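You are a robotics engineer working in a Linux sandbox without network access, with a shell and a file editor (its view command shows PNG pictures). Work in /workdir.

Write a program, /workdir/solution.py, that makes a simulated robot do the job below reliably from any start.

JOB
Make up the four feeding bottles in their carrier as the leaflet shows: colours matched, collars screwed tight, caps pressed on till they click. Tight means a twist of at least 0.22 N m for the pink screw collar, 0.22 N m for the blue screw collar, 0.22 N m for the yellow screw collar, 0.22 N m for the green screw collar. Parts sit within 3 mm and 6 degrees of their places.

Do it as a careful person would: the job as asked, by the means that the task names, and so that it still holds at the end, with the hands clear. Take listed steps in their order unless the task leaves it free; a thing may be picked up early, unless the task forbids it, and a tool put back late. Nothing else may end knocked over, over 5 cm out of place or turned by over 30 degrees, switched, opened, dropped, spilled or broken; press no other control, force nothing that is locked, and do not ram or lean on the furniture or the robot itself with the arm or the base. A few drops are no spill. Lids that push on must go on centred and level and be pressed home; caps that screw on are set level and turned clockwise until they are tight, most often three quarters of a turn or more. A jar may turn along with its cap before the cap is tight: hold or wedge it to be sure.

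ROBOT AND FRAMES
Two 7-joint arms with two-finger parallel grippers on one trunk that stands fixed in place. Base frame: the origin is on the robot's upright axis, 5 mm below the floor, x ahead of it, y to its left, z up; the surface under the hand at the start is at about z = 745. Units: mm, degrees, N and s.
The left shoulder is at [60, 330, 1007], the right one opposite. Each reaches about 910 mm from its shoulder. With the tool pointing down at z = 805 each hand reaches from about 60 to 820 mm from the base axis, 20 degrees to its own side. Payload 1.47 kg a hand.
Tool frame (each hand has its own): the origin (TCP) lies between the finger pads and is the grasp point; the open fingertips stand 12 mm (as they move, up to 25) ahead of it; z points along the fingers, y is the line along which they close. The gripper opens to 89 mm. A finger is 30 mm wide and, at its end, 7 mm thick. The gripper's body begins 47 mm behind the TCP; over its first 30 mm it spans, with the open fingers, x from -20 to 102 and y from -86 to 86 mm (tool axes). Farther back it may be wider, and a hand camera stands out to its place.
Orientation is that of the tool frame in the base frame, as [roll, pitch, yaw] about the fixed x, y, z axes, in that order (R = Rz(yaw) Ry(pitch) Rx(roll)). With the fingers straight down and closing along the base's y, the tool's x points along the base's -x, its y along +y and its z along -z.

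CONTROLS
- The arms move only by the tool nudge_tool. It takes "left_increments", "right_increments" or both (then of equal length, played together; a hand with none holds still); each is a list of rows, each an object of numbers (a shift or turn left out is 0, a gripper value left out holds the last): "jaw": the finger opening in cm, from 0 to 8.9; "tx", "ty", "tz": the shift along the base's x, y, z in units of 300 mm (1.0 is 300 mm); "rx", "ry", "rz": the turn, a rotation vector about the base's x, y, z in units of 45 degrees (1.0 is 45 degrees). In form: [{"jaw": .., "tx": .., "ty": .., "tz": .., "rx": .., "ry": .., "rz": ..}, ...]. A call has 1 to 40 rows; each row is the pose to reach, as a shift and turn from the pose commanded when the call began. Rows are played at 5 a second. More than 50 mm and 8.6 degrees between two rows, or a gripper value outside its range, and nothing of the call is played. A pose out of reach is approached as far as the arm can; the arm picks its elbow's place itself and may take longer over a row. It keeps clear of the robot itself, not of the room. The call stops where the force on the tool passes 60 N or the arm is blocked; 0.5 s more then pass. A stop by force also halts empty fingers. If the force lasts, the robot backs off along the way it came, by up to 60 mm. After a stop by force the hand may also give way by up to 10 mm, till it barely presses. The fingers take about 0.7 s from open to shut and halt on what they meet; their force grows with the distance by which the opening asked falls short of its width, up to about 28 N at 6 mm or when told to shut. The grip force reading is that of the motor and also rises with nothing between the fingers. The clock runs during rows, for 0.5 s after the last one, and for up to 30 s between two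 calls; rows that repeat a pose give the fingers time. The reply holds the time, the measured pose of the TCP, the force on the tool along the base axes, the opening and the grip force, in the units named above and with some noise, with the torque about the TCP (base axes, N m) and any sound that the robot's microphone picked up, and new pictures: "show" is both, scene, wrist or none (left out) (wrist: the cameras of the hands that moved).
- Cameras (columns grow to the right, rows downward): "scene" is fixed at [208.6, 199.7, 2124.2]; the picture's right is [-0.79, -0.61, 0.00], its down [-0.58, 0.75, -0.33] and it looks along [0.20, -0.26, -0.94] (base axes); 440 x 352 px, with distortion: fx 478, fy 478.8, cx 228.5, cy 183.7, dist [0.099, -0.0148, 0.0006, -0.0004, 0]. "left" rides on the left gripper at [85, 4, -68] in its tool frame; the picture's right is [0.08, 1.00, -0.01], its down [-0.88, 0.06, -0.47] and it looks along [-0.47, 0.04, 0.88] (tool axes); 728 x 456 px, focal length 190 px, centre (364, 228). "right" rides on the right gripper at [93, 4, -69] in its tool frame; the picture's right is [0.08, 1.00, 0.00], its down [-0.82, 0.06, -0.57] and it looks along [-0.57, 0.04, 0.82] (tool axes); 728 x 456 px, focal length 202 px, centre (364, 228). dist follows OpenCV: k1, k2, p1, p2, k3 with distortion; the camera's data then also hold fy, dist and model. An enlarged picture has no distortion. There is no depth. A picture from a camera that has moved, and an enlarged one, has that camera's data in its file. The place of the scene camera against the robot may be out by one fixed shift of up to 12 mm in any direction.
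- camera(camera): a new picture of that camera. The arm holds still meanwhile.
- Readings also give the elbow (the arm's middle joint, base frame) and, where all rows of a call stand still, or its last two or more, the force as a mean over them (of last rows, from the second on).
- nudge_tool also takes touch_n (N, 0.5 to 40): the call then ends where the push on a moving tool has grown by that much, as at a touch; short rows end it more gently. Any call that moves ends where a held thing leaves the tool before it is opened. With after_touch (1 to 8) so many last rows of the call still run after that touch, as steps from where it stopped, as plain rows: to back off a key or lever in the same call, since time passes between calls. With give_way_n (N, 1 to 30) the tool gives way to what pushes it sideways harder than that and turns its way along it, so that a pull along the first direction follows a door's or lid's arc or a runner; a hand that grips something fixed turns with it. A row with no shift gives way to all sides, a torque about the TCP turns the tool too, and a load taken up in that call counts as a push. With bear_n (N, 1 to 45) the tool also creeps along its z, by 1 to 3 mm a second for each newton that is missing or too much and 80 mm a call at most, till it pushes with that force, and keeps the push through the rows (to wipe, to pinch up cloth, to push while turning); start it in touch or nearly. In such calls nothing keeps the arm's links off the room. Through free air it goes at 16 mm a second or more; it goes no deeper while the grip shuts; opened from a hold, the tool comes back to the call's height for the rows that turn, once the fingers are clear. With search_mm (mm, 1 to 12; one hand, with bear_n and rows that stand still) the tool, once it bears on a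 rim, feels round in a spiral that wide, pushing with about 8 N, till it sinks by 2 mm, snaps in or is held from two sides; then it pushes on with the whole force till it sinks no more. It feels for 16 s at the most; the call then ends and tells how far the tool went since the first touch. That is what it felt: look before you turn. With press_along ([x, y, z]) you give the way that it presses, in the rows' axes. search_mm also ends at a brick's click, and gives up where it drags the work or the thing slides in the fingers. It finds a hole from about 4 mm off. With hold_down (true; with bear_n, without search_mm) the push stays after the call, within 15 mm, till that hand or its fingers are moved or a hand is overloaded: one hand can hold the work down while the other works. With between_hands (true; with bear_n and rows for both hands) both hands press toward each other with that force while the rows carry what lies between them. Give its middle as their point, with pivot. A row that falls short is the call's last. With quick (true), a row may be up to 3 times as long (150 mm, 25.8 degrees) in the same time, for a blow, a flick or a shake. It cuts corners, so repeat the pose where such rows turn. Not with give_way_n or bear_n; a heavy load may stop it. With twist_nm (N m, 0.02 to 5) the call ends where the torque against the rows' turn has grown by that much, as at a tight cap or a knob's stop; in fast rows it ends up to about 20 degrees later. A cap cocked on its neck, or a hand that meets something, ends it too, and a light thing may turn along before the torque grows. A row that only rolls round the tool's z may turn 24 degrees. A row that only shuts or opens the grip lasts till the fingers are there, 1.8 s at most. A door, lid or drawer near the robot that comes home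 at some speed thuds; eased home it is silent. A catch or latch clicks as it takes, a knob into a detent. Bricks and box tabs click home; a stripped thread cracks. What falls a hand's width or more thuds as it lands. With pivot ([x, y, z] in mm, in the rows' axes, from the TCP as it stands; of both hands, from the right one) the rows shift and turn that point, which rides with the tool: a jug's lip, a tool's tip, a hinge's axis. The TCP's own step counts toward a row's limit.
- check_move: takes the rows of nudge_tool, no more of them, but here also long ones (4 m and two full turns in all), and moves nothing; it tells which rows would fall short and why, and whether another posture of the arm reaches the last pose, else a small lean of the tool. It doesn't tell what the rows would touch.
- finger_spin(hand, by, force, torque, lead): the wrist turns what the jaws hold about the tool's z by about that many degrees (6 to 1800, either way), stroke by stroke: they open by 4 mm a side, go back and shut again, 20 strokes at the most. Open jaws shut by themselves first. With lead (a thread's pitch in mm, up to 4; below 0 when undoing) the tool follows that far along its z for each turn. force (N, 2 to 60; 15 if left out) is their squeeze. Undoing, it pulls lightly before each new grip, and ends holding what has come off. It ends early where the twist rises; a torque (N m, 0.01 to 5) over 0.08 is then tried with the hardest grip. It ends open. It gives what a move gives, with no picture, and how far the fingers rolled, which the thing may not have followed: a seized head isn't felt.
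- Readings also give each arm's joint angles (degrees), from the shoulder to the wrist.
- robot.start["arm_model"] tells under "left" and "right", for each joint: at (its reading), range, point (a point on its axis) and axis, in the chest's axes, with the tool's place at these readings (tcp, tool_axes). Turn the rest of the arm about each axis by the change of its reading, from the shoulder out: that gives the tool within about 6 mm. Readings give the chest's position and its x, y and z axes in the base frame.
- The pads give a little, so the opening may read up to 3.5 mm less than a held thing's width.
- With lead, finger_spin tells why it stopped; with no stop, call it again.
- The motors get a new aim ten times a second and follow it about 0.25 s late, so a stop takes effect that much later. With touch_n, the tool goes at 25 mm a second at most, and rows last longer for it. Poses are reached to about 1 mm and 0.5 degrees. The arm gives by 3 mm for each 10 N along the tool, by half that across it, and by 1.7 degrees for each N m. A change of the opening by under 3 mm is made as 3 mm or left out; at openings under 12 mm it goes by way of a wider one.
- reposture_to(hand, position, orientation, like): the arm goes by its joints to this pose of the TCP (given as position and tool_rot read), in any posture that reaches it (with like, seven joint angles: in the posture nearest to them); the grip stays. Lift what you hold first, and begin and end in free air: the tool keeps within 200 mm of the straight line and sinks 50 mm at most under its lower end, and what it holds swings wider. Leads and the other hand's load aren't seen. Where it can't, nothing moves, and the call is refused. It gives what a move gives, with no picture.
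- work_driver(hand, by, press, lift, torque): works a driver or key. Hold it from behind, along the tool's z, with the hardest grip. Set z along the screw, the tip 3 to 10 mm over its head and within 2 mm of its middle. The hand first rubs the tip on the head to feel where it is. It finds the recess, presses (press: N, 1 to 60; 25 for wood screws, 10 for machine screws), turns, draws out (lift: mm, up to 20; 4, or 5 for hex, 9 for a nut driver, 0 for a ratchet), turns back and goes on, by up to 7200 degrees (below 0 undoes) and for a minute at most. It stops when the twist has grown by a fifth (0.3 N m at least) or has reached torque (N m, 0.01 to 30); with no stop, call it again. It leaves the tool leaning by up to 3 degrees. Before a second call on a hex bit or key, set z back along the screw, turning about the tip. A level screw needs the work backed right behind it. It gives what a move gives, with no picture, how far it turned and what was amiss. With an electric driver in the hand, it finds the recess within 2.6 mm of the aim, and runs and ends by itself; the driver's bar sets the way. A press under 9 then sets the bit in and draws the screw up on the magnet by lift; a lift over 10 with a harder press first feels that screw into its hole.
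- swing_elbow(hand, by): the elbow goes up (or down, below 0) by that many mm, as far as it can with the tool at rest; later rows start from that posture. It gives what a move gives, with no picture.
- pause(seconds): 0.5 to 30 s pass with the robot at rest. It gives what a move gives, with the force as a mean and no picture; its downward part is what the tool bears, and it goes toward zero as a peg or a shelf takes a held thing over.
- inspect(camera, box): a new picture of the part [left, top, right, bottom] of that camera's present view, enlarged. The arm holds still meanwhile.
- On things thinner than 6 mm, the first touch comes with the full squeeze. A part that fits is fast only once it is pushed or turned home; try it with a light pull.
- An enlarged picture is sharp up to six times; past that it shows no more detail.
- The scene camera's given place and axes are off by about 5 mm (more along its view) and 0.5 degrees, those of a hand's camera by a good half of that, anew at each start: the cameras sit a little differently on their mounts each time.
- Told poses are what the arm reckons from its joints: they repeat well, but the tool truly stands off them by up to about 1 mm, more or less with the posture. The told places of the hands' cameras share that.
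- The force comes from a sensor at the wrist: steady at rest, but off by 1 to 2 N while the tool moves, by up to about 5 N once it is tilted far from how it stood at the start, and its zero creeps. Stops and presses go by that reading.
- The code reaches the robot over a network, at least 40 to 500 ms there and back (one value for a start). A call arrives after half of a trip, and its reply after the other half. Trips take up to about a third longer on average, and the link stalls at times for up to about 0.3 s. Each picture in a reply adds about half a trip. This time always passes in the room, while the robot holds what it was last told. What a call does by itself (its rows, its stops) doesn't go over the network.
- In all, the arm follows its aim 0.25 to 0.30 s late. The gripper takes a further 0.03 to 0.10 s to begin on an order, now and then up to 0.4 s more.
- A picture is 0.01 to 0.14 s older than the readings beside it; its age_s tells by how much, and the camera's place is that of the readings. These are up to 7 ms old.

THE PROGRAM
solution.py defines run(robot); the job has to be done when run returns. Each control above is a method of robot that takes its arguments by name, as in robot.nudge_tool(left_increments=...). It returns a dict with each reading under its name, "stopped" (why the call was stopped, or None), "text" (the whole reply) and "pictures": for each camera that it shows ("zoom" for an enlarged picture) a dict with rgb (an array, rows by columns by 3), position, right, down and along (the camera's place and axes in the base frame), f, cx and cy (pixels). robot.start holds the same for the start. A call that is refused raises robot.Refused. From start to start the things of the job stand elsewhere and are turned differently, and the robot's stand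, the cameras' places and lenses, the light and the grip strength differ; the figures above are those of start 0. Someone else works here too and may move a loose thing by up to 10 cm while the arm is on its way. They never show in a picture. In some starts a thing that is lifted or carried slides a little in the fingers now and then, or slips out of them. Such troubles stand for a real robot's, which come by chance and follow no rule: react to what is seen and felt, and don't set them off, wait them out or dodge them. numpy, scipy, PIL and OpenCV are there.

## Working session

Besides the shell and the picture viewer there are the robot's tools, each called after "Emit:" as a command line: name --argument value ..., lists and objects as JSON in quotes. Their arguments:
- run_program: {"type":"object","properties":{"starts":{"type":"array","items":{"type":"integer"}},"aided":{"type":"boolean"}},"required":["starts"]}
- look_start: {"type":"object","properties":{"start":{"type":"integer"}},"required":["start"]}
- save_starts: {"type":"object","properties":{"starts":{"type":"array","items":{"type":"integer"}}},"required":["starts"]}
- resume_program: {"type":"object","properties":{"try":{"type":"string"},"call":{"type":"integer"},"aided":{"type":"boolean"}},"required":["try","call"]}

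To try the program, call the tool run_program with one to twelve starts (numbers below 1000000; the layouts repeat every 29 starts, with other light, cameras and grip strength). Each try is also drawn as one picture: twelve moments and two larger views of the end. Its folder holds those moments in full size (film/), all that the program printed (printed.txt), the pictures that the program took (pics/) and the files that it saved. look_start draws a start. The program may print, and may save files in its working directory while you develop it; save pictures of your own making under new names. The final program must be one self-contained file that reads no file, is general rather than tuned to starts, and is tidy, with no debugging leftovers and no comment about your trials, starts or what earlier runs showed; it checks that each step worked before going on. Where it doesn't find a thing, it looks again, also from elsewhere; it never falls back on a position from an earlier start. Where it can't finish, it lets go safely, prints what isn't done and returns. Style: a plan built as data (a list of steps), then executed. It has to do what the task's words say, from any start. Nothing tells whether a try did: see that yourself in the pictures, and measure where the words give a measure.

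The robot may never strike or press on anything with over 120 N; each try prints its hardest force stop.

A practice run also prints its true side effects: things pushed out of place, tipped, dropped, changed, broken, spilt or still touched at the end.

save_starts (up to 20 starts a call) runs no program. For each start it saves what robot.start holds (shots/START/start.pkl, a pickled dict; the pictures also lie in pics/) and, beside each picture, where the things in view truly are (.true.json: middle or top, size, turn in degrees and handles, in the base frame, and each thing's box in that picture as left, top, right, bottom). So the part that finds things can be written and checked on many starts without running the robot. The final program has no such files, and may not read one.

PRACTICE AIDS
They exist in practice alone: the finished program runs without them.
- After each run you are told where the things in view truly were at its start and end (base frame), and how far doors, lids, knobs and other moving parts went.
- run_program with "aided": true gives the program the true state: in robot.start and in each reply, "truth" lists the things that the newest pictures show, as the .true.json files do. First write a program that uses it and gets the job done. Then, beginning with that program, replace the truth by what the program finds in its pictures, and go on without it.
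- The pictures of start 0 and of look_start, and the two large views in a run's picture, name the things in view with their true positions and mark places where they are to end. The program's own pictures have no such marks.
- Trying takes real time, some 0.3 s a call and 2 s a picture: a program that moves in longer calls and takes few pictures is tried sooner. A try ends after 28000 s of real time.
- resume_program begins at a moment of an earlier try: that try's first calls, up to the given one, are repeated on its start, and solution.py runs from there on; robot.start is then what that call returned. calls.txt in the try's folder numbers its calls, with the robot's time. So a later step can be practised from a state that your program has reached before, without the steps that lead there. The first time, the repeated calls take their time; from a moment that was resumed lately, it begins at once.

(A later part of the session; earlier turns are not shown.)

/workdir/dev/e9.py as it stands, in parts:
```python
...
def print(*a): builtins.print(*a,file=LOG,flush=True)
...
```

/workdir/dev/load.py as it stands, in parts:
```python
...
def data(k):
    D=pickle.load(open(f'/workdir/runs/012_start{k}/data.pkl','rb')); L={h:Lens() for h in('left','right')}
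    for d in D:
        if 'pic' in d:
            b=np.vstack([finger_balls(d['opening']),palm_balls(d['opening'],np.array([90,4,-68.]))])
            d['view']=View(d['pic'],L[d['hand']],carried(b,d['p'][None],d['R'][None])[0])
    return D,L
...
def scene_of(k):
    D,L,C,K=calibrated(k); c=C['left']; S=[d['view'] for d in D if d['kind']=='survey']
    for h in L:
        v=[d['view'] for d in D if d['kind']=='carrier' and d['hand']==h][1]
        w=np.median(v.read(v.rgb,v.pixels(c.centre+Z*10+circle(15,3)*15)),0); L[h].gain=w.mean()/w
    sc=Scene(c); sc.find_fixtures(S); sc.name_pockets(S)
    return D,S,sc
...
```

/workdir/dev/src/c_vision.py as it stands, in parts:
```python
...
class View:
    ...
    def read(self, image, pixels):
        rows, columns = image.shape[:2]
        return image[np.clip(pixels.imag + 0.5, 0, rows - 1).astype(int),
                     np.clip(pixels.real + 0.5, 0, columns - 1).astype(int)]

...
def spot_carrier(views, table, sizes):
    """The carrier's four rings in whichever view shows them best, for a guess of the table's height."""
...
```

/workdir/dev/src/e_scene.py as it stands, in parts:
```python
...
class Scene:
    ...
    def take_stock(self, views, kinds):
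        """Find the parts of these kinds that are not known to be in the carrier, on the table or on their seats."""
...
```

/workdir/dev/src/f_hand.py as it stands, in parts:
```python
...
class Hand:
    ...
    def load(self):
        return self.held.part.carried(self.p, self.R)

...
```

```bash
cd /workdir && ls runs | tail -20 && ls runs/015_start16 | head -30 && du -sh runs && df -h . | tail -1 && cat dev/load.py dev/dry.sh && wc dev/dry.py && ls dev/scenes
```

```text
012_start18
012_start19
012_start23
012_start28
012_start5
012_start7
012_start8
013_start0
013_start23
013_start7
014_start0
014_start17
014_start23
015_start0
015_start14
015_start16
015_start23
015_start5
015_start8
016_start16
calls.txt
film
film.png
k0174_bottle.jpg
k0187_bottle.jpg
k0187_ring.jpg
k0200_bottle.jpg
k0211_bottle.jpg
k0225_bottle.jpg
k0225_ring.jpg
k0239_bottle.jpg
k0243_bottle.jpg
k0255_bottle.jpg
k0255_ring.jpg
k0268_bottle.jpg
k0278_bottle.jpg
k0290_bottle.jpg
k0290_ring.jpg
k0303_bottle.jpg
k0318_tube.jpg
k0341_tube.jpg
k0359_bottle.jpg
k0359_tube.jpg
k0370_tube.jpg
k0379_tube.jpg
k0392_bottle.jpg
k0392_tube.jpg
k0405_tube.jpg
k0416_tube.jpg
k0427_bottle.jpg
1.1G	runs
/dev/vda        252G  2.6G   79G   4% /
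import glob,pickle,json,time,sys
exec(''.join(open(f).read() for f in sorted(glob.glob('/workdir/dev/src/*.py'))))
exec(open('/workdir/dev/hooks.py').read())
np.set_printoptions(precision=2,suppress=True,linewidth=200)
KS=(0,1,5,7,8,14,16,17,18,19,23,28)
def truth(k):
    S={}
    for c in ('scene','left','right'):
        for t in json.load(open(f'/workdir/shots/{k}/pics/000_{c}.true.json'))['things']: S[tuple(t['centre'][:2])]=t
    return list(S.values())
def data(k):
    D=pickle.load(open(f'/workdir/runs/012_start{k}/data.pkl','rb')); L={h:Lens() for h in('left','right')}
    for d in D:
        if 'pic' in d:
            b=np.vstack([finger_balls(d['opening']),palm_balls(d['opening'],np.array([90,4,-68.]))])
            d['view']=View(d['pic'],L[d['hand']],carried(b,d['p'][None],d['R'][None])[0])
    return D,L
def draw(v,parts,cover=(),k=1):
    im=np.uint8(v.rgb*(0.6+0.4*v.open[...,None]))[...,::-1].copy()
    if k>1: im=cv2.resize(im,None,fx=k,fy=k,interpolation=cv2.INTER_CUBIC)
    for p in parts:
        t=Trace(v,p,[*cover,*[q for q in parts if q is not p]],0.6)
        for u,w in zip((t.pixels+0.5+0.5j)*k,t.peaks.max(1)):
            cv2.circle(im,(int(u.real),int(u.imag)),0 if k==1 else 1,(0,0,255) if w>0.3 else (255,0,0),-1)
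    return im
def mont(ims,n,name='a',w=1600):
    ims=list(ims)
    while len(ims)%n: ims.append(ims[0]*0)
    M=np.vstack([np.hstack(ims[i:i+n]) for i in range(0,len(ims),n)])
    if M.shape[1]>w: M=cv2.resize(M,None,fx=w/M.shape[1],fy=w/M.shape[1],interpolation=cv2.INTER_AREA)
    cv2.imwrite(f'/workdir/pics/{name}.png',M)
class Rims:
    def __init__(s): s.d={}
    def add(s,v,p,cover=(),win=1.3):
        t=Trace(v,p,cover,win); 
        if not len(t.peaks): return
        ac=(np.arange(t.peaks.shape[1])-t.peaks.shape[1]//2)*t.STEP
        d=ac[t.peaks.argmax(1)]/p.size; w=t.peaks.max(1); l=t.local.copy()
        t.local=l+0.1*unit(l*[1,1,0]); a=t.offsets(p)*10/p.size; t.local=l+0.1*Z; b=t.offsets(p)*10/p.size
        V=np.array(p.kind.profile+p.kind.clear,float); rz=np.c_[length(l[:,:2]),l[:,2]]
        for i in range(len(l)):
            j=length(V-rz[i]).argmin()
            key=('rim',*V[j]) if length(V[j]-rz[i])<0.01 else ('flank',round(rz[i,0]/3)*3,round(rz[i,1]/6)*6)
            s.d.setdefault((p.kind.name,)+key,[]).append((a[i],b[i],d[i],w[i]))
    def show(s):
        for k in sorted(s.d,key=lambda k:(k[0],k[3],k[2])):
            A=np.array(s.d[k]); g=A[A[:,3]>0.6]
            if len(A)<25: continue
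            if len(g)<5: print(k[0],k[1],float(k[2]),float(k[3]),len(A),'unseen'); continue
            x=np.zeros(2)
            for _ in range(10):
                w=1/(1+((g[:,2]-g[:,:2]@x)/0.3)**2); x=np.linalg.solve(g[:,:2].T*w@g[:,:2]+0.01*w.sum()*np.eye(2),g[:,:2].T*w@g[:,2])
            print(k[0],k[1],float(k[2]),float(k[3]),'n',len(A),'seen %.2f'%(len(g)/len(A)),'dr,dz',x,'mad %.2f'%np.median(abs(g[:,2]-g[:,:2]@x)))
def calibrated(k,touch=True):
    D,L=data(k); S=[d['view'] for d in D if d['kind']=='survey']; K=truth(k)[0]
    c0=Carrier(np.array([*K['centre'][:2],K['foot_top_z'][0]+3]),K['yaw']+1,K['size'][0]/180*0.99); C={}
    for h in L:
        z=[d['z'] for d in D if d['kind']=='touch' and d['hand']==h][0]+0.3
        C[h]=calibrate(L[h],[d['view'] for d in D if d['kind']=='carrier' and d['hand']==h],c0,z if touch else None)
    return D,L,C,K
def scene_of(k):
    D,L,C,K=calibrated(k); c=C['left']; S=[d['view'] for d in D if d['kind']=='survey']
    for h in L:
        v=[d['view'] for d in D if d['kind']=='carrier' and d['hand']==h][1]
        w=np.median(v.read(v.rgb,v.pixels(c.centre+Z*10+circle(15,3)*15)),0); L[h].gain=w.mean()/w
    sc=Scene(c); sc.find_fixtures(S); sc.name_pockets(S)
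    return D,S,sc
class FakeRobot:
    class Refused(Exception): pass
    def __init__(s,k): s.start=pickle.load(open(f'/workdir/shots/{k%29}/start.pkl','rb'))
KINDS={k.name:k for k in (BOTTLE,TUBE,TEAT,COLLAR,CAP,RING)}
def job_from(path,k):
    d=pickle.load(open(path,'rb')); j=Job(FakeRobot(k)); sc=j.scene=Scene(Carrier(*d['carrier'])); P=lambda t:Part(KINDS[t[0]],*t[1:])
    sc.trays,sc.leaflet,sc.pockets=d['trays'],d['leaflet'],d['pockets']; sc.loose=[P(t) for t in d['loose']]; sc.stacks={c:[P(t) for t in s] for c,s in d['stacks'].items()}
    for h,(e,g) in zip(j.hands,d['lens']): h.lens.error,h.lens.gain=e,g
    j.fast[COLLAR]=list(d['tight']); j.unfolded=j.oriented=True
    return j
export OMP_NUM_THREADS=1
timeout 560 python3 dev/dry.py $1 > /tmp/d1.txt 2>&1 & timeout 560 python3 dev/dry.py $2 > /tmp/d2.txt 2>&1; wait
cat /tmp/d1.txt /tmp/d2.txt | awk '!($2=="choice" && $3<2.5) && !($2=="twist" && $4<3.5) && $2!="press"' | cut -c1-170
  64  232 3784 dev/dry.py
0.pkl
1.pkl
14.pkl
17.pkl
18.pkl
19.pkl
23.pkl
5.pkl
7.pkl
8.pkl
```

```bash
cd /workdir && grep -v "stops so far" runs/015_start16/log.txt | cut -c1-200 | grep -v "snug\|push" | sed -n 1,200p
```

```text
   0.0 STEP 0 unfold the arms 0 cpu 0
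   1.8    reposture right [ 449.9 -330.  1051.8] [-58.1 -27.6  46.7 119.9  20.   80.5 161.7] [  0.  15.   0. 100.   0.  70.   0.]
   8.2    reposture left [ 450.1  330.  1051.8] [  24.   -18.7  -20.6  120.6   -6.5   77.  -174.3] [  0.  15.   0. 100.   0.  70.   0.]
  12.6 STEP 1 find the carrier and the parts 0 cpu 0
  89.4 stock bottle blue [ 707.6 -247.   795.4] tilt 0 match 0.53
  89.4 stock bottle yellow [ 690.2 -403.2  795.2] tilt 0 match 0.47
  89.4 stock bottle green [791.4 299.3 795.5] tilt 0 match 0.45
  89.4 stock bottle pink [730.1 104.5 795.1] tilt 0 match 0.43
  89.4 missing []
 113.3    short right [697.5 -54.1 762.5] [697.4 -54.2 773.2] 0.28
 115.6 calibrated right [ 1.2  2.   2.9  0.  -0.  -0.1] [694.8 -57.5 734.5] 6.59 1.015 744.59
 135.2    short left [698.1 -60.6 762.5] [698.1 -59.8 773.2] 0.22
 137.5 calibrated left [ 0.7 -0.9  0.4 -0.  -0.  -0.1] [694.7 -57.6 734.5] 6.50 1.014 744.59
 140.5 stock teat latex [ 503.1 -373.1  757.6] tilt 0 match 0.73
 140.5 stock collar blue [ 494.3 -302.5  750. ] tilt 0 match 0.73
 140.5 stock tube teal [ 606.9 -364.6  777.3] tilt 1 match 0.69
 140.5 stock teat latex [555.3 258.3 757.3] tilt 0 match 0.69
 140.5 stock teat latex [ 551.  -328.5  757.6] tilt 0 match 0.69
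 140.5 stock teat latex [613.7 248.9 757.1] tilt 0 match 0.68
 140.5 stock collar green [656.7 322.9 749.9] tilt 0 match 0.67
 140.5 stock collar yellow [584.  334.6 750.2] tilt 0 match 0.67
 140.5 stock cap None [ 641.8 -287.5  760. ] tilt 0 match 0.66
 140.5 stock cap None [ 572.9 -421.2  759.9] tilt 0 match 0.65
 140.5 stock tube teal [677.8 175.9 777.4] tilt 0 match 0.65
 140.5 stock cap None [581.3 170.5 759.6] tilt 0 match 0.61
 140.5 stock cap None [719.4 260.6 760.1] tilt 0 match 0.61
 140.5 stock collar pink [ 555.6 -267.7  750. ] tilt 0 match 0.59
 140.5 stock tube teal [ 758.8 -321.   753.9] tilt 84 match 0.57
 140.5 stock tube teal [783.8 213.3 753. ] tilt 75 match 0.54
 140.5 stock bottle blue [ 708.1 -247.   794.4] tilt 0 match 0.53
 140.5 stock bottle yellow [ 690.7 -403.2  794.1] tilt 0 match 0.48
 140.5 stock bottle green [792.  299.3 794.4] tilt 0 match 0.46
 140.5 stock bottle pink [730.6 104.5 794.2] tilt 0 match 0.43
 140.5 missing []
 140.5 STEP 2 have the carrier within reach 0 cpu 71
 140.5 STEP 3 stand the bottles in their pockets 0 cpu 76
 140.5 choice 0.77 [792.  299.3 738.7] 0.00 left 32.00 53.56 180 0.09 green
 174.2 shows bottle green [791.8 299.4 738.8] tilt 0.2 match 0.76 colour 0.24
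 181.7 grasp bottle width 53.6 opening 53.3 force 27.8 [-0.7  0.6  2.5]
 187.5 load [-0.1 -0.1  0.1] lean 0.1 0.58 0.58
 187.5 shows bottle green [681.9 -61.3 864.8] tilt 0.2 match 0.58 colour 0.22
 187.5 carrier [694.5 -57.4 734.4] 6.5 0.66
 187.5 shows ring green [746.2 -98.4 744.6] tilt 0.0 match 0.82 colour 0.70
 196.2 placed bottle green left 0.2 [ 0.3 -0.1  0.2] [-0.7  0.5  1. ]
 200.9 top bottle green [ 0.7 -0.2  0.1] tilt 0.5 0.70 0.70
 200.9 shows bottle green [747.1 -98.6 744.7] tilt 0.5 match 0.70 colour 0.00
 200.9 STEP 4 stand the bottles in their pockets 0 cpu 78
 200.9 choice 0.55 [ 708.1 -247.   738.6] 0.00 right 22.00 53.56 190 0.07 blue
 211.3 shows bottle blue [ 707.8 -247.3  739. ] tilt 0.1 match 0.68 colour 0.00
 220.3 grasp bottle width 53.6 opening 52.6 force 27.7 [-0.5  0.2  0. ]
 225.2 load [0.3 0.1 0.3] lean 0.2 0.57 0.58
 225.2 shows bottle blue [701.5 -34.6 874.8] tilt 0.2 match 0.57 colour 0.32
 225.2 carrier [694.6 -58.  734.5] 6.6 0.50
 225.2 shows ring blue [735.6  -6.3 744.6] tilt 0.0 match 0.69 colour 0.92
 234.3 placed bottle blue left 0.3 [0.2 0.1 0.3] [-0.4  0.4  0.3]
 239.0 top bottle blue [-0.1  0.2  1. ] tilt 0.1 0.74 0.76
 239.0 shows bottle blue [735.5  -6.2 745.6] tilt 0.1 match 0.74 colour 0.00
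 239.0 STEP 5 stand the bottles in their pockets 0 cpu 80
 239.0 choice 0.07 [ 690.7 -403.2  738.3] 0.00 right 0.00 53.56 170 0.03 yellow
 243.2 shows bottle yellow [ 691.2 -403.   738.8] tilt 0.0 match 0.70 colour 0.55
 250.3 grasp bottle width 53.6 opening 52.9 force 27.8 [-0.1  0.4  0.1]
 255.6 load [ 0.5 -0.   0.1] lean 0.2 0.62 0.62
 255.6 shows bottle yellow [ 653.7 -109.6  874.5] tilt 0.3 match 0.62 colour 0.61
 255.6 carrier [695.  -57.4 734.5] 6.7 0.37
 255.6 shows ring yellow [ 654.1 -109.3  744.6] tilt 0.0 match 0.68 colour 0.90
 263.9 placed bottle yellow left 0.5 [ 0.6 -0.2  0.5] [-0.2  0.3  1.5]
 268.7 top bottle yellow [0.5 0.4 0.1] tilt 0.0 0.71 0.71
 268.7 shows bottle yellow [ 654.6 -108.8  744.7] tilt 0.0 match 0.71 colour 0.47
 268.7 STEP 6 stand the bottles in their pockets 0 cpu 81
 268.7 choice 0.29 [730.6 104.5 738.4] 0.00 left 12.00 53.56 160 0.05 pink
 278.6 shows bottle pink [731.  104.  738.8] tilt 0.1 match 0.67 colour 0.33
 285.9 grasp bottle width 53.6 opening 53.3 force 28.1 [-0.7  0.2  0.5]
 290.5 load [ 0.2 -0.2  0.4] lean 0.1 0.52 0.52
 290.5 shows bottle pink [643.8 -16.7 874.5] tilt 0.2 match 0.52 colour 0.22
 290.5 carrier [694.8 -57.6 734.5] 6.6 0.31
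 290.5 shows ring pink [643.1 -16.6 744.6] tilt 0.0 match 0.58 colour 0.53
 298.8 placed bottle pink left 0.2 [ 0.3 -0.4  0.2] [-0.4  0.1  0.5]
 303.5 top bottle pink [-0.1 -0.3  0.8] tilt 0.4 0.72 0.72
 303.5 shows bottle pink [642.9 -16.9 745.4] tilt 0.4 match 0.72 colour 0.04
 303.5 STEP 7 put in the vent tubes 0 cpu 83
 303.5 choice 6.45 [ 721.1 -314.4  750.1] 84.38 right 122.00 42.81 180 0.23 pink
 318.6 shows tube teal [ 720.6 -314.8  749.8] tilt 84.2 match 0.83 colour 0.94
 325.4 grasp tube width 42.8 opening 42.8 force 27.7 [-0.8  0.8  0.4]
 327.4 handover [ 478.4    2.8 1032. ] [-0.3  0.7 -0.6] [ 495.3   49.1 1022.6] [-0.3 -1.  -0.1] [ 18.8   8.6   1.  106.7  51.9  74.6 -52.7] [  2.9  17.3   2.  113.6  76.6  92.8  -2.5]
 341.3 load [ 1.1 -0.1 -1.9] lean 1.3 0.72 0.79
 341.3 shows tube teal [ 454.1  -34.3 1025.6] tilt 89.1 match 0.79 colour 0.93
 341.3 shows tube teal [ 453.6  -34.1 1025. ] tilt 89.3 match 0.84 colour 0.94
 347.5 grasp tube width 22.1 opening 22.0 force 28.2 [-0.6  0.4 -0.9]
 359.3 load [-0.3 -0.2 -0.2] lean 0.6 0.76 0.77
 359.3 shows tube teal [616.9  -0.7 873.5] tilt 0.7 match 0.76 colour 0.93
 359.3 carrier [695.1 -57.7 734.5] 6.4 0.34
 359.3 shows bottle pink [643.2 -16.7 744.6] tilt 0.0 match 0.65 colour 0.20
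 365.8 placed tube pink left -0.4 [ 0.5 -0.6 -0.4] [-0.6  0.1  0.7]
 370.5 top tube pink [ 0.5 -0.7  0.1] tilt 0.1 0.89 0.89
 370.5 shows tube teal [643.6 -17.2 793.6] tilt 0.1 match 0.89 colour 0.91
 370.5 STEP 8 put in the vent tubes 0 cpu 95
 370.5 choice 3.90 [794.3 248.9 743.1] 75.05 left 70.00 22.11 190 2.30 blue
 379.2 shows tube teal [794.5 248.2 743.2] tilt 74.8 match 0.85 colour 0.94
 385.3 grasp tube width 22.1 opening 22.0 force 27.9 [-0.3  0.4  0.3]
 392.0 load [0.8 0.4 1.4] lean 1.6 0.72 0.74
 392.0 shows tube teal [618.9 130.7 893.9] tilt 1.9 match 0.72 colour 0.85
 392.0 carrier [694.6 -56.7 734.3] 6.7 0.65
 392.0 shows bottle blue [734.7  -4.9 744.6] tilt 0.0 match 0.51 colour 0.45
 400.9 placed tube blue left 0.6 [-0.  -0.1  0.6] [-1.4  0.9  2.5]
 405.8 top tube blue [-0.  -0.4 -0.2] tilt 0.2 0.78 0.78
 405.8 shows tube teal [734.7  -5.1 793.3] tilt 0.2 match 0.78 colour 0.92
 405.8 STEP 9 put in the vent tubes 0 cpu 100
 405.8 choice 0.42 [ 607.2 -364.4  738.9] 0.54 right 12.00 22.11 180 0.07 green
 416.4 shows tube teal [ 607.  -364.5  738.7] tilt 0.3 match 0.90 colour 0.92
 421.9 grasp tube width 22.1 opening 22.0 force 28.1 [-0.4  0.5  0.4]
 427.0 load [-0.6  0.2 -0.2] lean 0.3 0.76 0.77
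 427.0 shows tube teal [ 717.5 -108.3  894. ] tilt 0.3 match 0.76 colour 0.94
 427.0 carrier [694.3 -57.5 734.4] 6.5 0.67
 427.0 shows bottle green [746.3 -98.4 744.6] tilt 0.0 match 0.61 colour 0.17
 434.4 placed tube green left -0.4 [-0.  -0.3 -0.4] [-0.4  0.6  0.3]
 439.1 top tube green [0.6 0.3 0.1] tilt 0.1 0.86 0.86
 439.1 shows tube teal [746.9 -98.1 793.6] tilt 0.1 match 0.86 colour 0.93
 439.1 STEP 10 put in the vent tubes 0 cpu 103
 439.1 choice 0.52 [677.7 176.1 738.9] 0.29 left 22.00 22.11 170 0.08 yellow
 449.5 shows tube teal [678.1 175.4 738.6] tilt 0.4 match 0.94 colour 0.93
 455.1 grasp tube width 22.1 opening 22.0 force 28.0 [-0.8  0.6  0.3]
 460.1 load [-0.7 -0.4  2.1] lean 0.6 0.65 0.73
 460.1 shows tube teal [619.3 -80.3 891.6] tilt 0.6 match 0.73 colour 0.94
 460.1 carrier [695.1 -57.5 734.5] 6.5 0.68
 460.1 shows bottle yellow [ 654.5 -109.1  744.6] tilt 0.0 match 0.70 colour 0.17
 467.9 placed tube yellow left 0.1 [0.6 0.2 0.1] [-0.9  0.4  1.6]
 472.6 top tube yellow [ 0.3 -0.1  0.2] tilt 0.2 0.91 0.91
 472.6 shows tube teal [ 654.6 -109.1  793.7] tilt 0.2 match 0.91 colour 0.93
 472.6 STEP 11 put on the teats 0 cpu 106
 472.6 choice 0.63 [ 503.1 -373.1  738.6] 0.00 right 12.00 32.05 150 0.28 green
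 483.1 shows teat latex [ 503.4 -373.2  738.6] tilt 0.3 match 0.75 colour 0.82
 489.3 grasp teat width 32.1 opening 31.0 force 2.5 [-0.7  0.6  0.4]
 494.9 load [-0.5 -0.   0. ] lean 0.4 0.69 0.69
 494.9 shows teat latex [ 704.5 -113.9  887.8] tilt 0.2 match 0.69 colour 0.88
 494.9 carrier [694.6 -57.8 734.5] 6.6 0.70
 494.9 shows tube teal [746.7 -98.3 793.5] tilt 0.0 match 0.80 colour 0.93
 499.7 placed teat green left -0.6 [ 0.   0.3 -0.6] [-0.4  0.3  0.3]
 504.4 top teat green [ 0.4  0.4 -0. ] tilt 0.1 0.77 0.76
 504.4 shows teat latex [747.  -97.9 858.2] tilt 0.1 match 0.77 colour 0.83
 504.4 STEP 12 put on the teats 0 cpu 109
 504.4 choice 0.64 [613.7 248.9 738. ] 0.00 left 22.00 32.05 170 0.17 blue
 514.5 shows teat latex [613.7 248.4 738.5] tilt 0.1 match 0.88 colour 0.91
 520.6 grasp teat width 32.1 opening 31.0 force 2.2 [-0.8  0.6  0.4]
 525.6 load [0.7 0.4 0.6] lean 0.3 0.64 0.66
 525.6 shows teat latex [683.7  23.1 918. ] tilt 0.6 match 0.64 colour 0.90
 525.6 carrier [695.4 -57.4 734.5] 6.2 0.55
 525.6 shows tube teal [735.4  -5.8 793.5] tilt 0.0 match 0.85 colour 0.92
 531.8 placed teat blue left -0.6 [ 0.2 -0.2 -0.6] [-0.5  0.6  0.1]
 536.5 top teat blue [-0.1 -0.3 -0. ] tilt 0.1 0.82 0.80
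 536.5 shows teat latex [735.3  -6.1 858.2] tilt 0.1 match 0.82 colour 0.74
 536.5 STEP 13 put on the teats 0 cpu 111
 536.5 choice 0.41 [ 551.  -328.5  738.5] 0.00 right 0.00 32.05 120 0.35 yellow
 545.8 shows teat latex [ 551.4 -328.8  738.6] tilt 0.0 match 0.77 colour 0.82
 552.9 grasp teat width 32.1 opening 30.2 force 2.5 [-0.3  0.4  0.3]
 560.5 load [-0.2 -0.1  0. ] lean 0.5 0.70 0.70
 560.5 shows teat latex [ 640.1 -113.8  928.1] tilt 0.4 match 0.70 colour 0.90
 560.5 carrier [694.8 -57.5 734.4] 6.5 0.35
 560.5 shows tube teal [ 654.6 -108.9  793.5] tilt 0.0 match 0.77 colour 0.94
 566.5 placed teat yellow left -0.4 [ 0.3  0.2 -0.4] [-0.2  0.4  1.5]
 571.4 top teat yellow [ 0.4  0.4 -0. ] tilt 0.2 0.78 0.78
 571.4 shows teat latex [ 655.  -108.5  858.2] tilt 0.2 match 0.78 colour 0.82
 571.4 STEP 14 put on the teats 0 cpu 112
 571.4 choice 0.40 [555.3 258.3 738.2] 0.00 left 12.00 32.05 170 0.15 pink
 580.2 shows teat latex [555.6 257.6 738.4] tilt 0.2 match 0.79 colour 0.88
 587.0 grasp teat width 32.1 opening 31.0 force 1.2 [-0.6  0.5  2.2]
 592.2 load [-0.2  0.3  0.1] lean 0.2 0.66 0.66
 592.2 shows teat latex [605.    6.5 917.4] tilt 0.1 match 0.66 colour 0.92
 592.2 carrier [694.6 -57.2 734.5] 7.0 0.35
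 592.2 shows tube teal [643.3 -17.  793.5] tilt 0.0 match 0.71 colour 0.92
 598.2 placed teat pink left -0.8 [-0.2  0.3 -0.8] [-0.6  0.7  0.4]
 603.1 top teat pink [0.  0.3 0. ] tilt 0.2 0.78 0.78
 603.1 shows teat latex [643.4 -16.6 858.2] tilt 0.2 match 0.78 colour 0.70
 603.1 STEP 15 screw on the collars 0 cpu 114
 603.1 choice 0.90 [656.7 322.9 738.2] 0.00 left 32.00 55.38 180 0.22 green
 607.5 shows collar green [656.6 322.1 738.6] tilt 0.1 match 0.72 colour 0.66
 614.5 grasp collar width 55.4 opening 56.2 force 28.3 [-1.5  0.7  2.5]
 620.1 load [ 0.7  0.2 -0.1] lean 0.1 0.65 0.65
 620.1 shows collar green [695.1 -68.6 919.9] tilt 0.2 match 0.65 colour 0.74
 620.1 carrier [694.9 -57.2 734.5] 6.5 0.54
 620.1 shows teat latex [746.8 -97.9 858.2] tilt 0.0 match 0.74 colour 0.81
 627.4    short left [745.8 -97.4 879.2] [746.4 -97.8 882. ] 0.32
 627.4 placed collar green left 2.1 [ 0.6 -0.4  2.1] [-1.1  0.9  0.7]
 632.1 top collar green [ 0.  -0.2  1.1] tilt 0.1 0.72 0.72
 632.1 shows collar green [746.9 -98.1 851.2] tilt 0.1 match 0.72 colour 0.61
 632.1 STEP 16 screw on the collars 0 cpu 116
 632.1 twist green 4.54 right [ 0.   1.  -0.2] [ 746.8 -105.7  820. ] [  -4.5   75.2    8.3   49.3   73.6   81.9 -123.2] turner tilt 40.00 6
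 654.9 holder 52.9 27.9 [0.3 0.2 0.1] [ -19.2   81.4   43.9   52.1   39.1   68.5 -116.3]
 660.0 shows collar green [745.6 -97.8 851.1] tilt 0.1 match 0.67 colour 0.74
 673.2    stroke 50 twist 0.17 0.03 [ 0.1  1.4 -0.2] 56.2
 683.3    stroke 100 twist 0.14 0.06 [-0.2  2.8 -0.4] 55.4
 690.7    told left ['stopped in row 6 (left hand): the torque grew by the amount asked; the commanded pose is now the measured one']
 690.7    short left [744.1 -95.1 879.1] [743.1 -96.5 879.5] 36.19
 694.2    stroke 150 twist 0.15 0.03 [ 1.   1.5 -0.4] 54.7
 703.3    stroke 200 twist 0.10 0.00 [0.4 1.8 0. ] 55.1
 712.0    stroke 250 twist 0.09 0.03 [1.8 1.8 0.4] 55.4
 720.7    stroke 299 twist 0.19 0.02 [0.7 2.2 1. ] 56.2
 729.4    stroke 349 twist 0.17 0.04 [ 2.2  2.3 -0.3] 55.4
 738.1    stroke 399 twist 0.15 0.08 [ 0.9  2.7 -0.3] 54.7
 746.7    stroke 449 twist 0.15 0.03 [ 1.1  2.8 -0.4] 55.4
 756.2    stroke 499 twist 0.17 0.02 [-0.9  3.   0.9] 56.2
```

```bash
cd /workdir && grep -v "stops so far" runs/015_start16/log.txt | cut -c1-160 | awk '$1>755' | grep -v "shows\|carrier\|stroke\|choice" | awk '$1<830 || $1>1330' | head -150
```

```text
 774.5    told left ['stopped in row 13 (left hand): the torque grew by the amount asked; the commanded pose is now the measured one']
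 774.5    short left [744.1 -95.1 874.1] [744.2 -94.6 874.1] 0.34
 775.4    snug 601 twist 0.26 0.07 [ 0.3  1.9 -0.4]
 782.1    told left ['stopped in row 2 (left hand): the torque grew by the amount asked; the commanded pose is now the measured one']
 782.1    short left [744.1 -95.1 873.5] [742.3 -97.  874.3] 48.89
 783.0    snug 604 twist 0.15 0.15 [-1.5  0.9  0.3]
 784.0    snug 606 twist 0.14 0.15 [-1.5  1.2 -0.4]
 784.9    snug 608 twist 0.18 0.17 [-1.4  0.7 -0.2]
 785.9    snug 610 twist 0.17 0.20 [-1.5  1.2 -0.1]
 786.8    snug 612 twist 0.20 0.19 [-1.6  0.9 -0.2]
 787.8    snug 614 twist 0.23 0.23 [-0.1  1.3  0. ]
 788.9    snug 616 twist 0.27 0.28 [ 0.8  0.7 -0.5]
 789.9    snug 618 twist 0.26 0.27 [ 0.   1.2 -0.2]
 791.0    snug 620 twist 0.27 0.28 [-0.2  1.1  0.1]
 792.1    snug 622 twist 0.30 0.25 [-0.8  0.6 -0.1]
 793.9    snug 624 twist 0.55 0.52 [ 0.3 -0.1  0.3]
 799.9 screwed green twist 0.52 624.29 [-1.4  0.1  0.5] 0.80 0.67
 808.2 STEP 17 screw on the collars 0 cpu 117
 821.1 grasp collar width 55.4 opening 56.2 force 27.9 [-1.   0.2 -0.1]
 826.6 load [-0.   0.5 -0.3] lean 0.2 0.70 0.70
1330.8 grasp cap width 54.3 opening 54.7 force 9.4 [-1.   0.7  0.8]
1335.6 load [0.4 0.3 0. ] lean 0.6 0.82 0.82
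1341.4 placed cap green left 1.4 [0.3 0.2 1.4] [-1.1  0.2  3.5]
1346.2 top cap green [-0.   0.5  2.6] tilt 0.1 0.66 0.73
1346.2 STEP 24 press on the caps 0 cpu 129
1351.7 press from 0.5 right 22.00
1352.7    push [0.4 0.1 0.3] [-1.4  0.7  7.6] 
1353.6    push [0.3 0.3 0.2] [-0.9  0.7 10.1] 
1354.6    push [1.  0.1 0. ] [-1.3  1.  13.3] 
1355.5    push [ 0.1  0.1 -0.3] [-0.5  0.6 16.2] 
1356.5    push [ 0.1  0.4 -0.4] [-0.6  0.3 19.2] 
1357.4    push [ 0.5 -0.3 -0.5] [-1.2  0.9 22.8] 
1358.4    push [-0.2 -0.6 -0.4] [-0.7  0.7 25.4] 
1359.3    push [-0.3  0.3 -0.4] [-0.6 -0.2 28.1] 
1360.3    push [-0.3  0.4 -0.5] [-0.7  0.1 31.4] 
1361.7    short right [743.7 -99.  894.3] [751.7 -95.9 932. ] 2.59
1361.7    push [1.3 0.1 0.5] [-1.4  0.4  4.2] 
1362.7    push [-0.1 -0.   0.4] [-0.8  0.3  5.7] 
1363.6    push [-0.  -0.1  0.2] [-1.   0.4  9.5] 
1364.6    push [-0.6 -0.2  0.1] [-0.3  0.8 12. ] 
1365.5    push [-0.4 -0.2  0. ] [-0.4  0.4 14.8] 
1366.4    push [-0.  -0.2 -0.3] [-1.3  0.3 18.8] 
1367.4    push [ 0.2 -0.2 -0.4] [-1.4 -0.1 21.2] 
1368.3    push [ 0.1  0.3 -0.5] [-1.2 -0.4 24.4] 
1369.4    push [-0.   0.7 -0.4] [-0.4 -0.1 27.6] 
1370.3    push [-0.2  0.7 -0.5] [-0.8  0.1 30.2] 
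1372.0    short right [744.8 -98.6 897. ] [752.1 -96.2 932.1] 2.70
1372.0    push [ 1.7 -0.2  0.6] [-1.7  0.6  4.4] 
1372.9    push [ 0.2 -0.1  0.2] [-0.7  0.8  6.4] 
1373.9    push [-0.3  0.1  0. ] [-0.3  0.6  9.9] 
1374.8    push [-0.8 -0.2  0.1] [ 0.4  1.1 12.6] 
1375.8    push [-0.8 -0.  -0.1] [-0.2  0.7 15.5] 
1380.5 top cap green [-0.5  0.1  0.7] tilt 0.4 0.70 0.74
1380.5 TROUBLE press on the caps the cap of the green bottle did not click
1416.8 stock cap None [ 572.8 -421.1  759.9] tilt 0 match 0.69
1416.8 stock cap None [581.  170.6 759.1] tilt 0 match 0.64
1416.8 stock cap None [719.3 260.4 759.2] tilt 0 match 0.64
1416.8 missing []
1416.8 STEP 25 press on the caps 1 cpu 138
1433.5    short right [750.3 -96.5 928.5] [750.4 -96.7 932. ] 0.20
1433.5 press from 0.5 right 22.00
1434.5    push [0.  0.  0.3] [-1.   0.7  4.8] 
1435.4    push [0.5 0.5 0.4] [-1.5  0.   8. ] 
1436.4    push [0.3 0.4 0.3] [-1.3  0.3 10.7] 
1437.3    push [0.5 0.7 0.1] [-1.7  0.3 14.2] 
1438.3    push [0.2 0.6 0. ] [-1.2  0.5 17.3] 
1439.2    push [ 0.3  0.  -0.1] [-1.   1.1 19.7] 
1440.2    push [-0.1 -0.4 -0.4] [-1.   1.  23.5] 
1441.2    push [-0.3 -0.3 -0.5] [-0.5  1.1 26.2] 
1442.2    push [ 0.4 -0.2 -0.6] [-1.5  0.7 30.2] 
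1443.2    push [-0.1  0.1 -0.7] [-0.9  1.  32.7] 
1444.7    short right [ 744.4 -101.1  893.5] [750.7 -96.6 930.8] 2.49
1444.7    push [ 0.4 -0.1 -0.7] [-1.3  0.5  3.9] heard: snap
1445.8    short right [750.3 -96.5 936.5] [750.3 -96.9 934.3] 0.39
1449.1 top cap green [0.2 0.  0.3] tilt 0.3 0.73 0.74
1449.1 STEP 26 press on the caps 0 cpu 139
1466.4 grasp cap width 54.3 opening 54.7 force 9.8 [-0.5  0.9 -0.5]
1471.4 load [ 0.4  0.4 -0.8] lean 0.1 0.82 0.84
1477.8 placed cap blue left 1.9 [ 0.1 -0.3  1.9] [-0.6  1.3  2.1]
1482.5 top cap blue [ 0.2 -0.1  1. ] tilt 0.3 0.68 0.72
1482.5 STEP 27 press on the caps 0 cpu 141
1488.5    short left [738.5  -7.5 928.5] [739.1  -7.2 932.3] 0.17
1488.5 press from 0.8 left 22.00
1489.4    push [ 0.2 -0.2  0.6] [-0.3  1.8  3.6] 
1490.4    push [ 0.4 -0.3  0.7] [-0.5  1.7  5.5] 
1491.4    push [ 0.2 -0.2  0.6] [0.4 1.9 8.6] 
1492.4    push [ 0.2 -0.1  0.5] [ 0.5  1.8 11.8] 
1493.4    push [0.  0.  0.4] [ 0.5  2.  14.6] 
1494.3    push [ 0.2 -0.3  0.3] [ 0.2  2.2 16.5] 
1495.3    push [ 0.3 -0.3  0.2] [-0.3  2.2 20.3] 
1496.2    push [-0.5  0.  -0.1] [ 1.   1.5 23.1] 
1497.2    push [-0.2 -0.2 -0.2] [-0.1  2.  27. ] 
1498.1    push [-0.2  0.1 -0.3] [ 0.2  1.7 29.4] 
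1499.6    short left [733.   -4.7 893.8] [739.5  -7.8 932.3] 2.65
1499.6    push [ 1.  -0.3  0.8] [-1.1  1.4  2. ] 
1500.5    push [0.1 0.2 0.7] [-0.3  1.1  5.1] 
1501.5    push [-0.3  0.2  0.6] [0.4 1.3 8.2] 
1502.5    push [-0.3  0.2  0.4] [-0.5  1.2 10.8] 
1503.4    push [-0.1 -0.1  0.3] [-0.6  1.3 13.1] 
1504.4    push [0.1 0.  0.2] [-0.5  1.9 17. ] 
1505.3    push [-0.4  0.1  0.1] [ 0.2  1.2 19.6] 
1506.3    push [ 0.1 -0.1  0. ] [-0.4  1.5 22.5] 
1507.2    push [-0.1 -0.3 -0.1] [-0.2  1.9 25.2] 
1508.2    push [-0.1 -0.1 -0.1] [-0.4  1.5 27.9] 
1509.6    short left [733.1  -5.  897.3] [739.3  -7.8 932.3] 2.33
1509.6    push [ 0.8 -0.3  0.8] [-0.9  1.   3.3] 
1510.6    push [-0.1  0.1  0.5] [-0.6  1.1  5.3] 
1511.5    push [-0.1 -0.1  0.4] [-0.4  0.9  7.4] 
1512.5    push [-0.2  0.1  0.2] [-0.2  1.5 11.1] 
1517.1 top cap blue [-0.1 -0.4  0.9] tilt 0.3 0.69 0.73
1517.1 TROUBLE press on the caps the cap of the blue bottle did not click
1555.8 stock cap None [ 573.  -420.9  760. ] tilt 0 match 0.67
1555.8 stock cap None [581.2 170.5 759.5] tilt 0 match 0.64
1555.8 missing []
1555.8 STEP 28 press on the caps 1 cpu 150
1572.1    short right [739.   -4.2 928.5] [739.7  -4.  931.9] 0.17
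1572.1 press from 0.4 right 22.00
1573.0    push [-0.2  0.4  0.4] [-1.   0.7  3.9] 
1574.0    push [-0.3  0.4  0.2] [-0.7  0.8  7.6] 
1575.0    push [0.4 0.3 0. ] [-1.9  0.6 10.9] 
1576.0    push [-0.  -0.  -0.2] [-0.8  1.7 14.2] 
1576.9    push [ 0.4 -0.1 -0.3] [-1.6  1.2 17. ] 
1577.8    push [ 0.8  0.2 -0.4] [-2.   0.2 20.8] 
1578.8    push [ 0.5 -0.2 -0.5] [-1.1  1.2 23.6] 
1579.8    push [-0.1 -0.2 -0.5] [-0.1  1.7 26.2] 
1580.8    push [ 0.2 -0.  -0.5] [-0.9  0.9 30.3] 
1581.8    push [-0.3  0.4 -0.7] [-0.6  0.7 33. ] 
1583.2    push [-0.6  1.4 -4. ] [ 1.4  3.4 32. ] heard: snap
1585.2    short right [739.   -4.2 936.5] [738.4  -4.3 936.8] 0.36
1588.5 top cap blue [-0.3 -0.7  0.4] tilt 0.1 0.76 0.79
1588.5 STEP 29 press on the caps 0 cpu 150
1600.7 grasp cap width 54.3 opening 54.0 force 7.3 [-0.7  0.3  1. ]
1606.0 load [ 0.9 -0.   6.1] lean 1.0 0.44 0.89
1612.0 placed cap yellow left 1.7 [0.5 0.  1.7] [-1.2  0.7  3.6]
1616.5 top cap yellow [ 0.  -0.   2.5] tilt 0.2 0.75 0.83
1616.5 STEP 30 press on the caps 0 cpu 152
1622.4    short right [ 654.7 -108.   924.6] [ 654.8 -107.8  928.2] 0.10
1622.4 press from 0.6 right 0.00
1623.3    push [-0.2  0.1  0.4] [-1.   0.3  6. ] 
1624.3    push [0.4 0.4 0.2] [-1.6 -0.2 10.2] 
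1625.2    push [0.9 0.2 0.2] [-2.1 -0.4 13.9] 
1626.2    push [ 0.9  0.3 -0. ] [-2.7 -1.1 19.1] 
1627.2    push [-0.3  0.2 -0.2] [-1.3 -0.3 21.9] 
1628.1    push [ 0.   0.5 -0.3] [-1.  -0.2 25.4] 
1629.1    push [ 0.   0.4 -0.5] [-1.6 -0.4 30.6] 
1630.0    push [ 0.4  0.1 -0.4] [-1.7  0.3 34.1] 
1631.0    push [-0.2 -0.3 -1.6] [-0.9  0.1 37.8] heard: snap
1635.9 top cap yellow [ 0.  -0.2  1. ] tilt 0.1 0.82 0.84
1635.9 STEP 31 press on the caps 0 cpu 153
1648.6 grasp cap width 54.3 opening 54.7 force 9.5 [-0.7  0.5  0.5]
```

View /workdir/runs/015_start16/film.png

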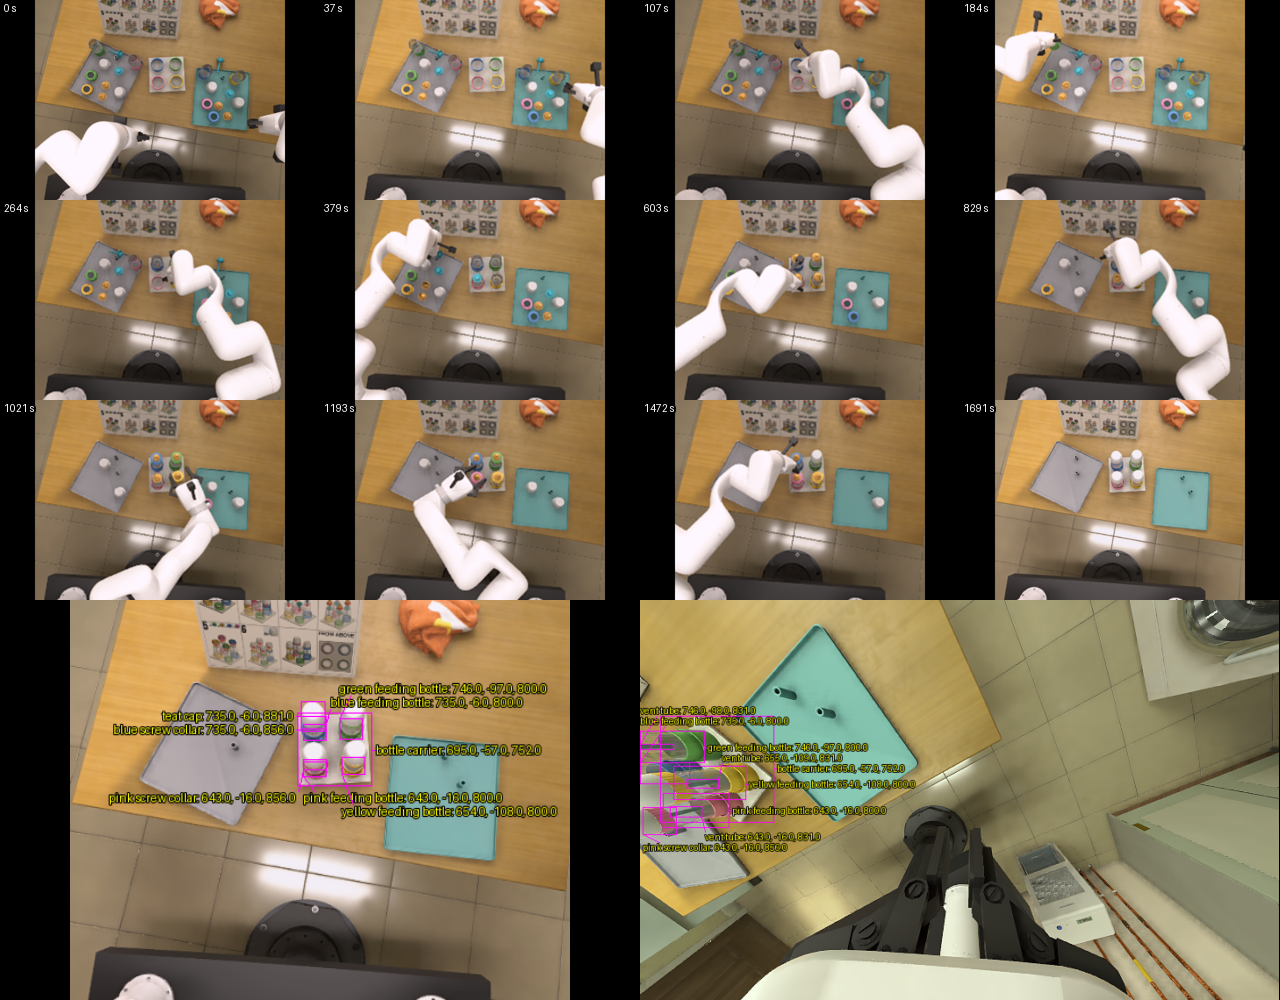

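```bash
cd /workdir && cat > /tmp/m1.py <<'E'
exec(open('/workdir/dev/load.py').read())
import resource
def mem(s): print(s,'%.0f MB'%(resource.getrusage(0).ru_maxrss/1024),'cpu %.1f'%time.process_time())
mem('import')
D,L=data(0); mem('data')
S=[d['view'] for d in D if d['kind']=='survey']
c,v=spot_carrier(S[:2]+S[4:6],740,(0.9,0.95,1,1.05,1.1)); mem('spot')
D,S,sc=scene_of(0); mem('scene')
print(S[0].rgb.shape)
sc.take_stock(S,[BOTTLE]); mem('bottles')
sc.take_stock(S,SEATS); mem('all')
E
OMP_NUM_THREADS=1 python3 /tmp/m1.py | grep -v stock; cat runs/015_start0/printed.txt | tail; tail -5 runs/015_start0/log.txt; free -m; nproc
```

```text
import 97 MB cpu 0.4
data 293 MB cpu 1.2
spot 305 MB cpu 7.4
scene 488 MB cpu 13.0
(456, 728, 3)
   0.0 missing []
bottles 694 MB cpu 24.9
   0.0 missing []
all 1462 MB cpu 63.4
  86.3 missing []
 112.7    short right [596.5 -92.3 769.3] [596.3 -91.9 781. ] 0.14
 114.8 calibrated right [0.5 4.2 0.2 0.1 0.1 0.1] [596.5 -92.3 745.5] -16.91 1.066 756.20
 132.9    short left [ 601.2 -100.5  771.9] [ 601.3 -101.   783.5] 0.20
 135.0 calibrated left [-1.4  0.4  0.9 -0.   0.3  0.1] [597.2 -91.8 745.5] -17.14 1.064 756.12
               total        used        free      shared  buff/cache   available
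Mem:            3984         342        3532          13         331        3642
Swap:              0           0           0
2
```

```bash
cd /workdir && cat runs/016_start16/printed.txt | cut -c1-260 | head -60; cat solution.py | tail -40
```

```text
start 1351.7 [751.0, -95.6, 932.0] [-179.9, -22.1, 20.0] [-1.4, 0.4, 4.0] ["right joints allow a turn about the tool's z of: [190.0, -200.0]"]
10 1354.1 [751.9, -95.2, 931.7] [-180.0, -22.5, 20.0] [-2.2, -0.1, 10.5] ["right joints allow a turn about the tool's z of: [200.0, -200.0]"]
20 1356.4 [753.1, -95.3, 931.6] [-180.0, -23.1, 20.0] [-3.1, -0.2, 19.7] ["right joints allow a turn about the tool's z of: [200.0, -200.0]"]
30 1358.8 [754.8, -94.3, 930.9] [179.8, -23.9, 20.1] [-4.4, -1.3, 29.3] ["right joints allow a turn about the tool's z of: [200.0, -200.0]"]
45 1361.6 [758.6, -93.7, 932.2] [179.8, -25.0, 20.2] [-1.7, 0.7, 3.4] ["right joints allow a turn about the tool's z of: [200.0, -200.0]", 'heard: snap', 'stops so far: 1', 'stopped in row 8 (right hand): the arm was blocked; the commanded pose is now the meas
p 1363.4 [758.8, -93.5, 932.2] [179.8, -25.2, 20.2] [-1.7, 0.4, 3.7] ['stops so far: 1']
up 1365.1 [757.9, -93.9, 970.3] [179.9, -25.1, 20.1] [-0.8, 0.5, 0.3] ["right joints allow a turn about the tool's z of: [190.0, -190.0]", 'stops so far: 1']
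import numpy as np
def run(robot):
    def show(tag,r):
        print(tag,r['time_s'],r['right_position'],r['right_tool_rot'],r['right_force'],[x[:260] for x in r['text'].split('\n') if not x.startswith(('left_','right_','chest','time_s','truth','arm_model'))])
    show('start',robot.start)
    for F in (10,20,30,45):
        show(F,robot.nudge_tool(right_increments=[{}]*8,bear_n=F,press_along=[0,0,-1]))
    show('p',robot.pause(seconds=1))
    show('up',robot.nudge_tool(right_increments=[{'tz':k*8/300} for k in range(1,6)]))
```

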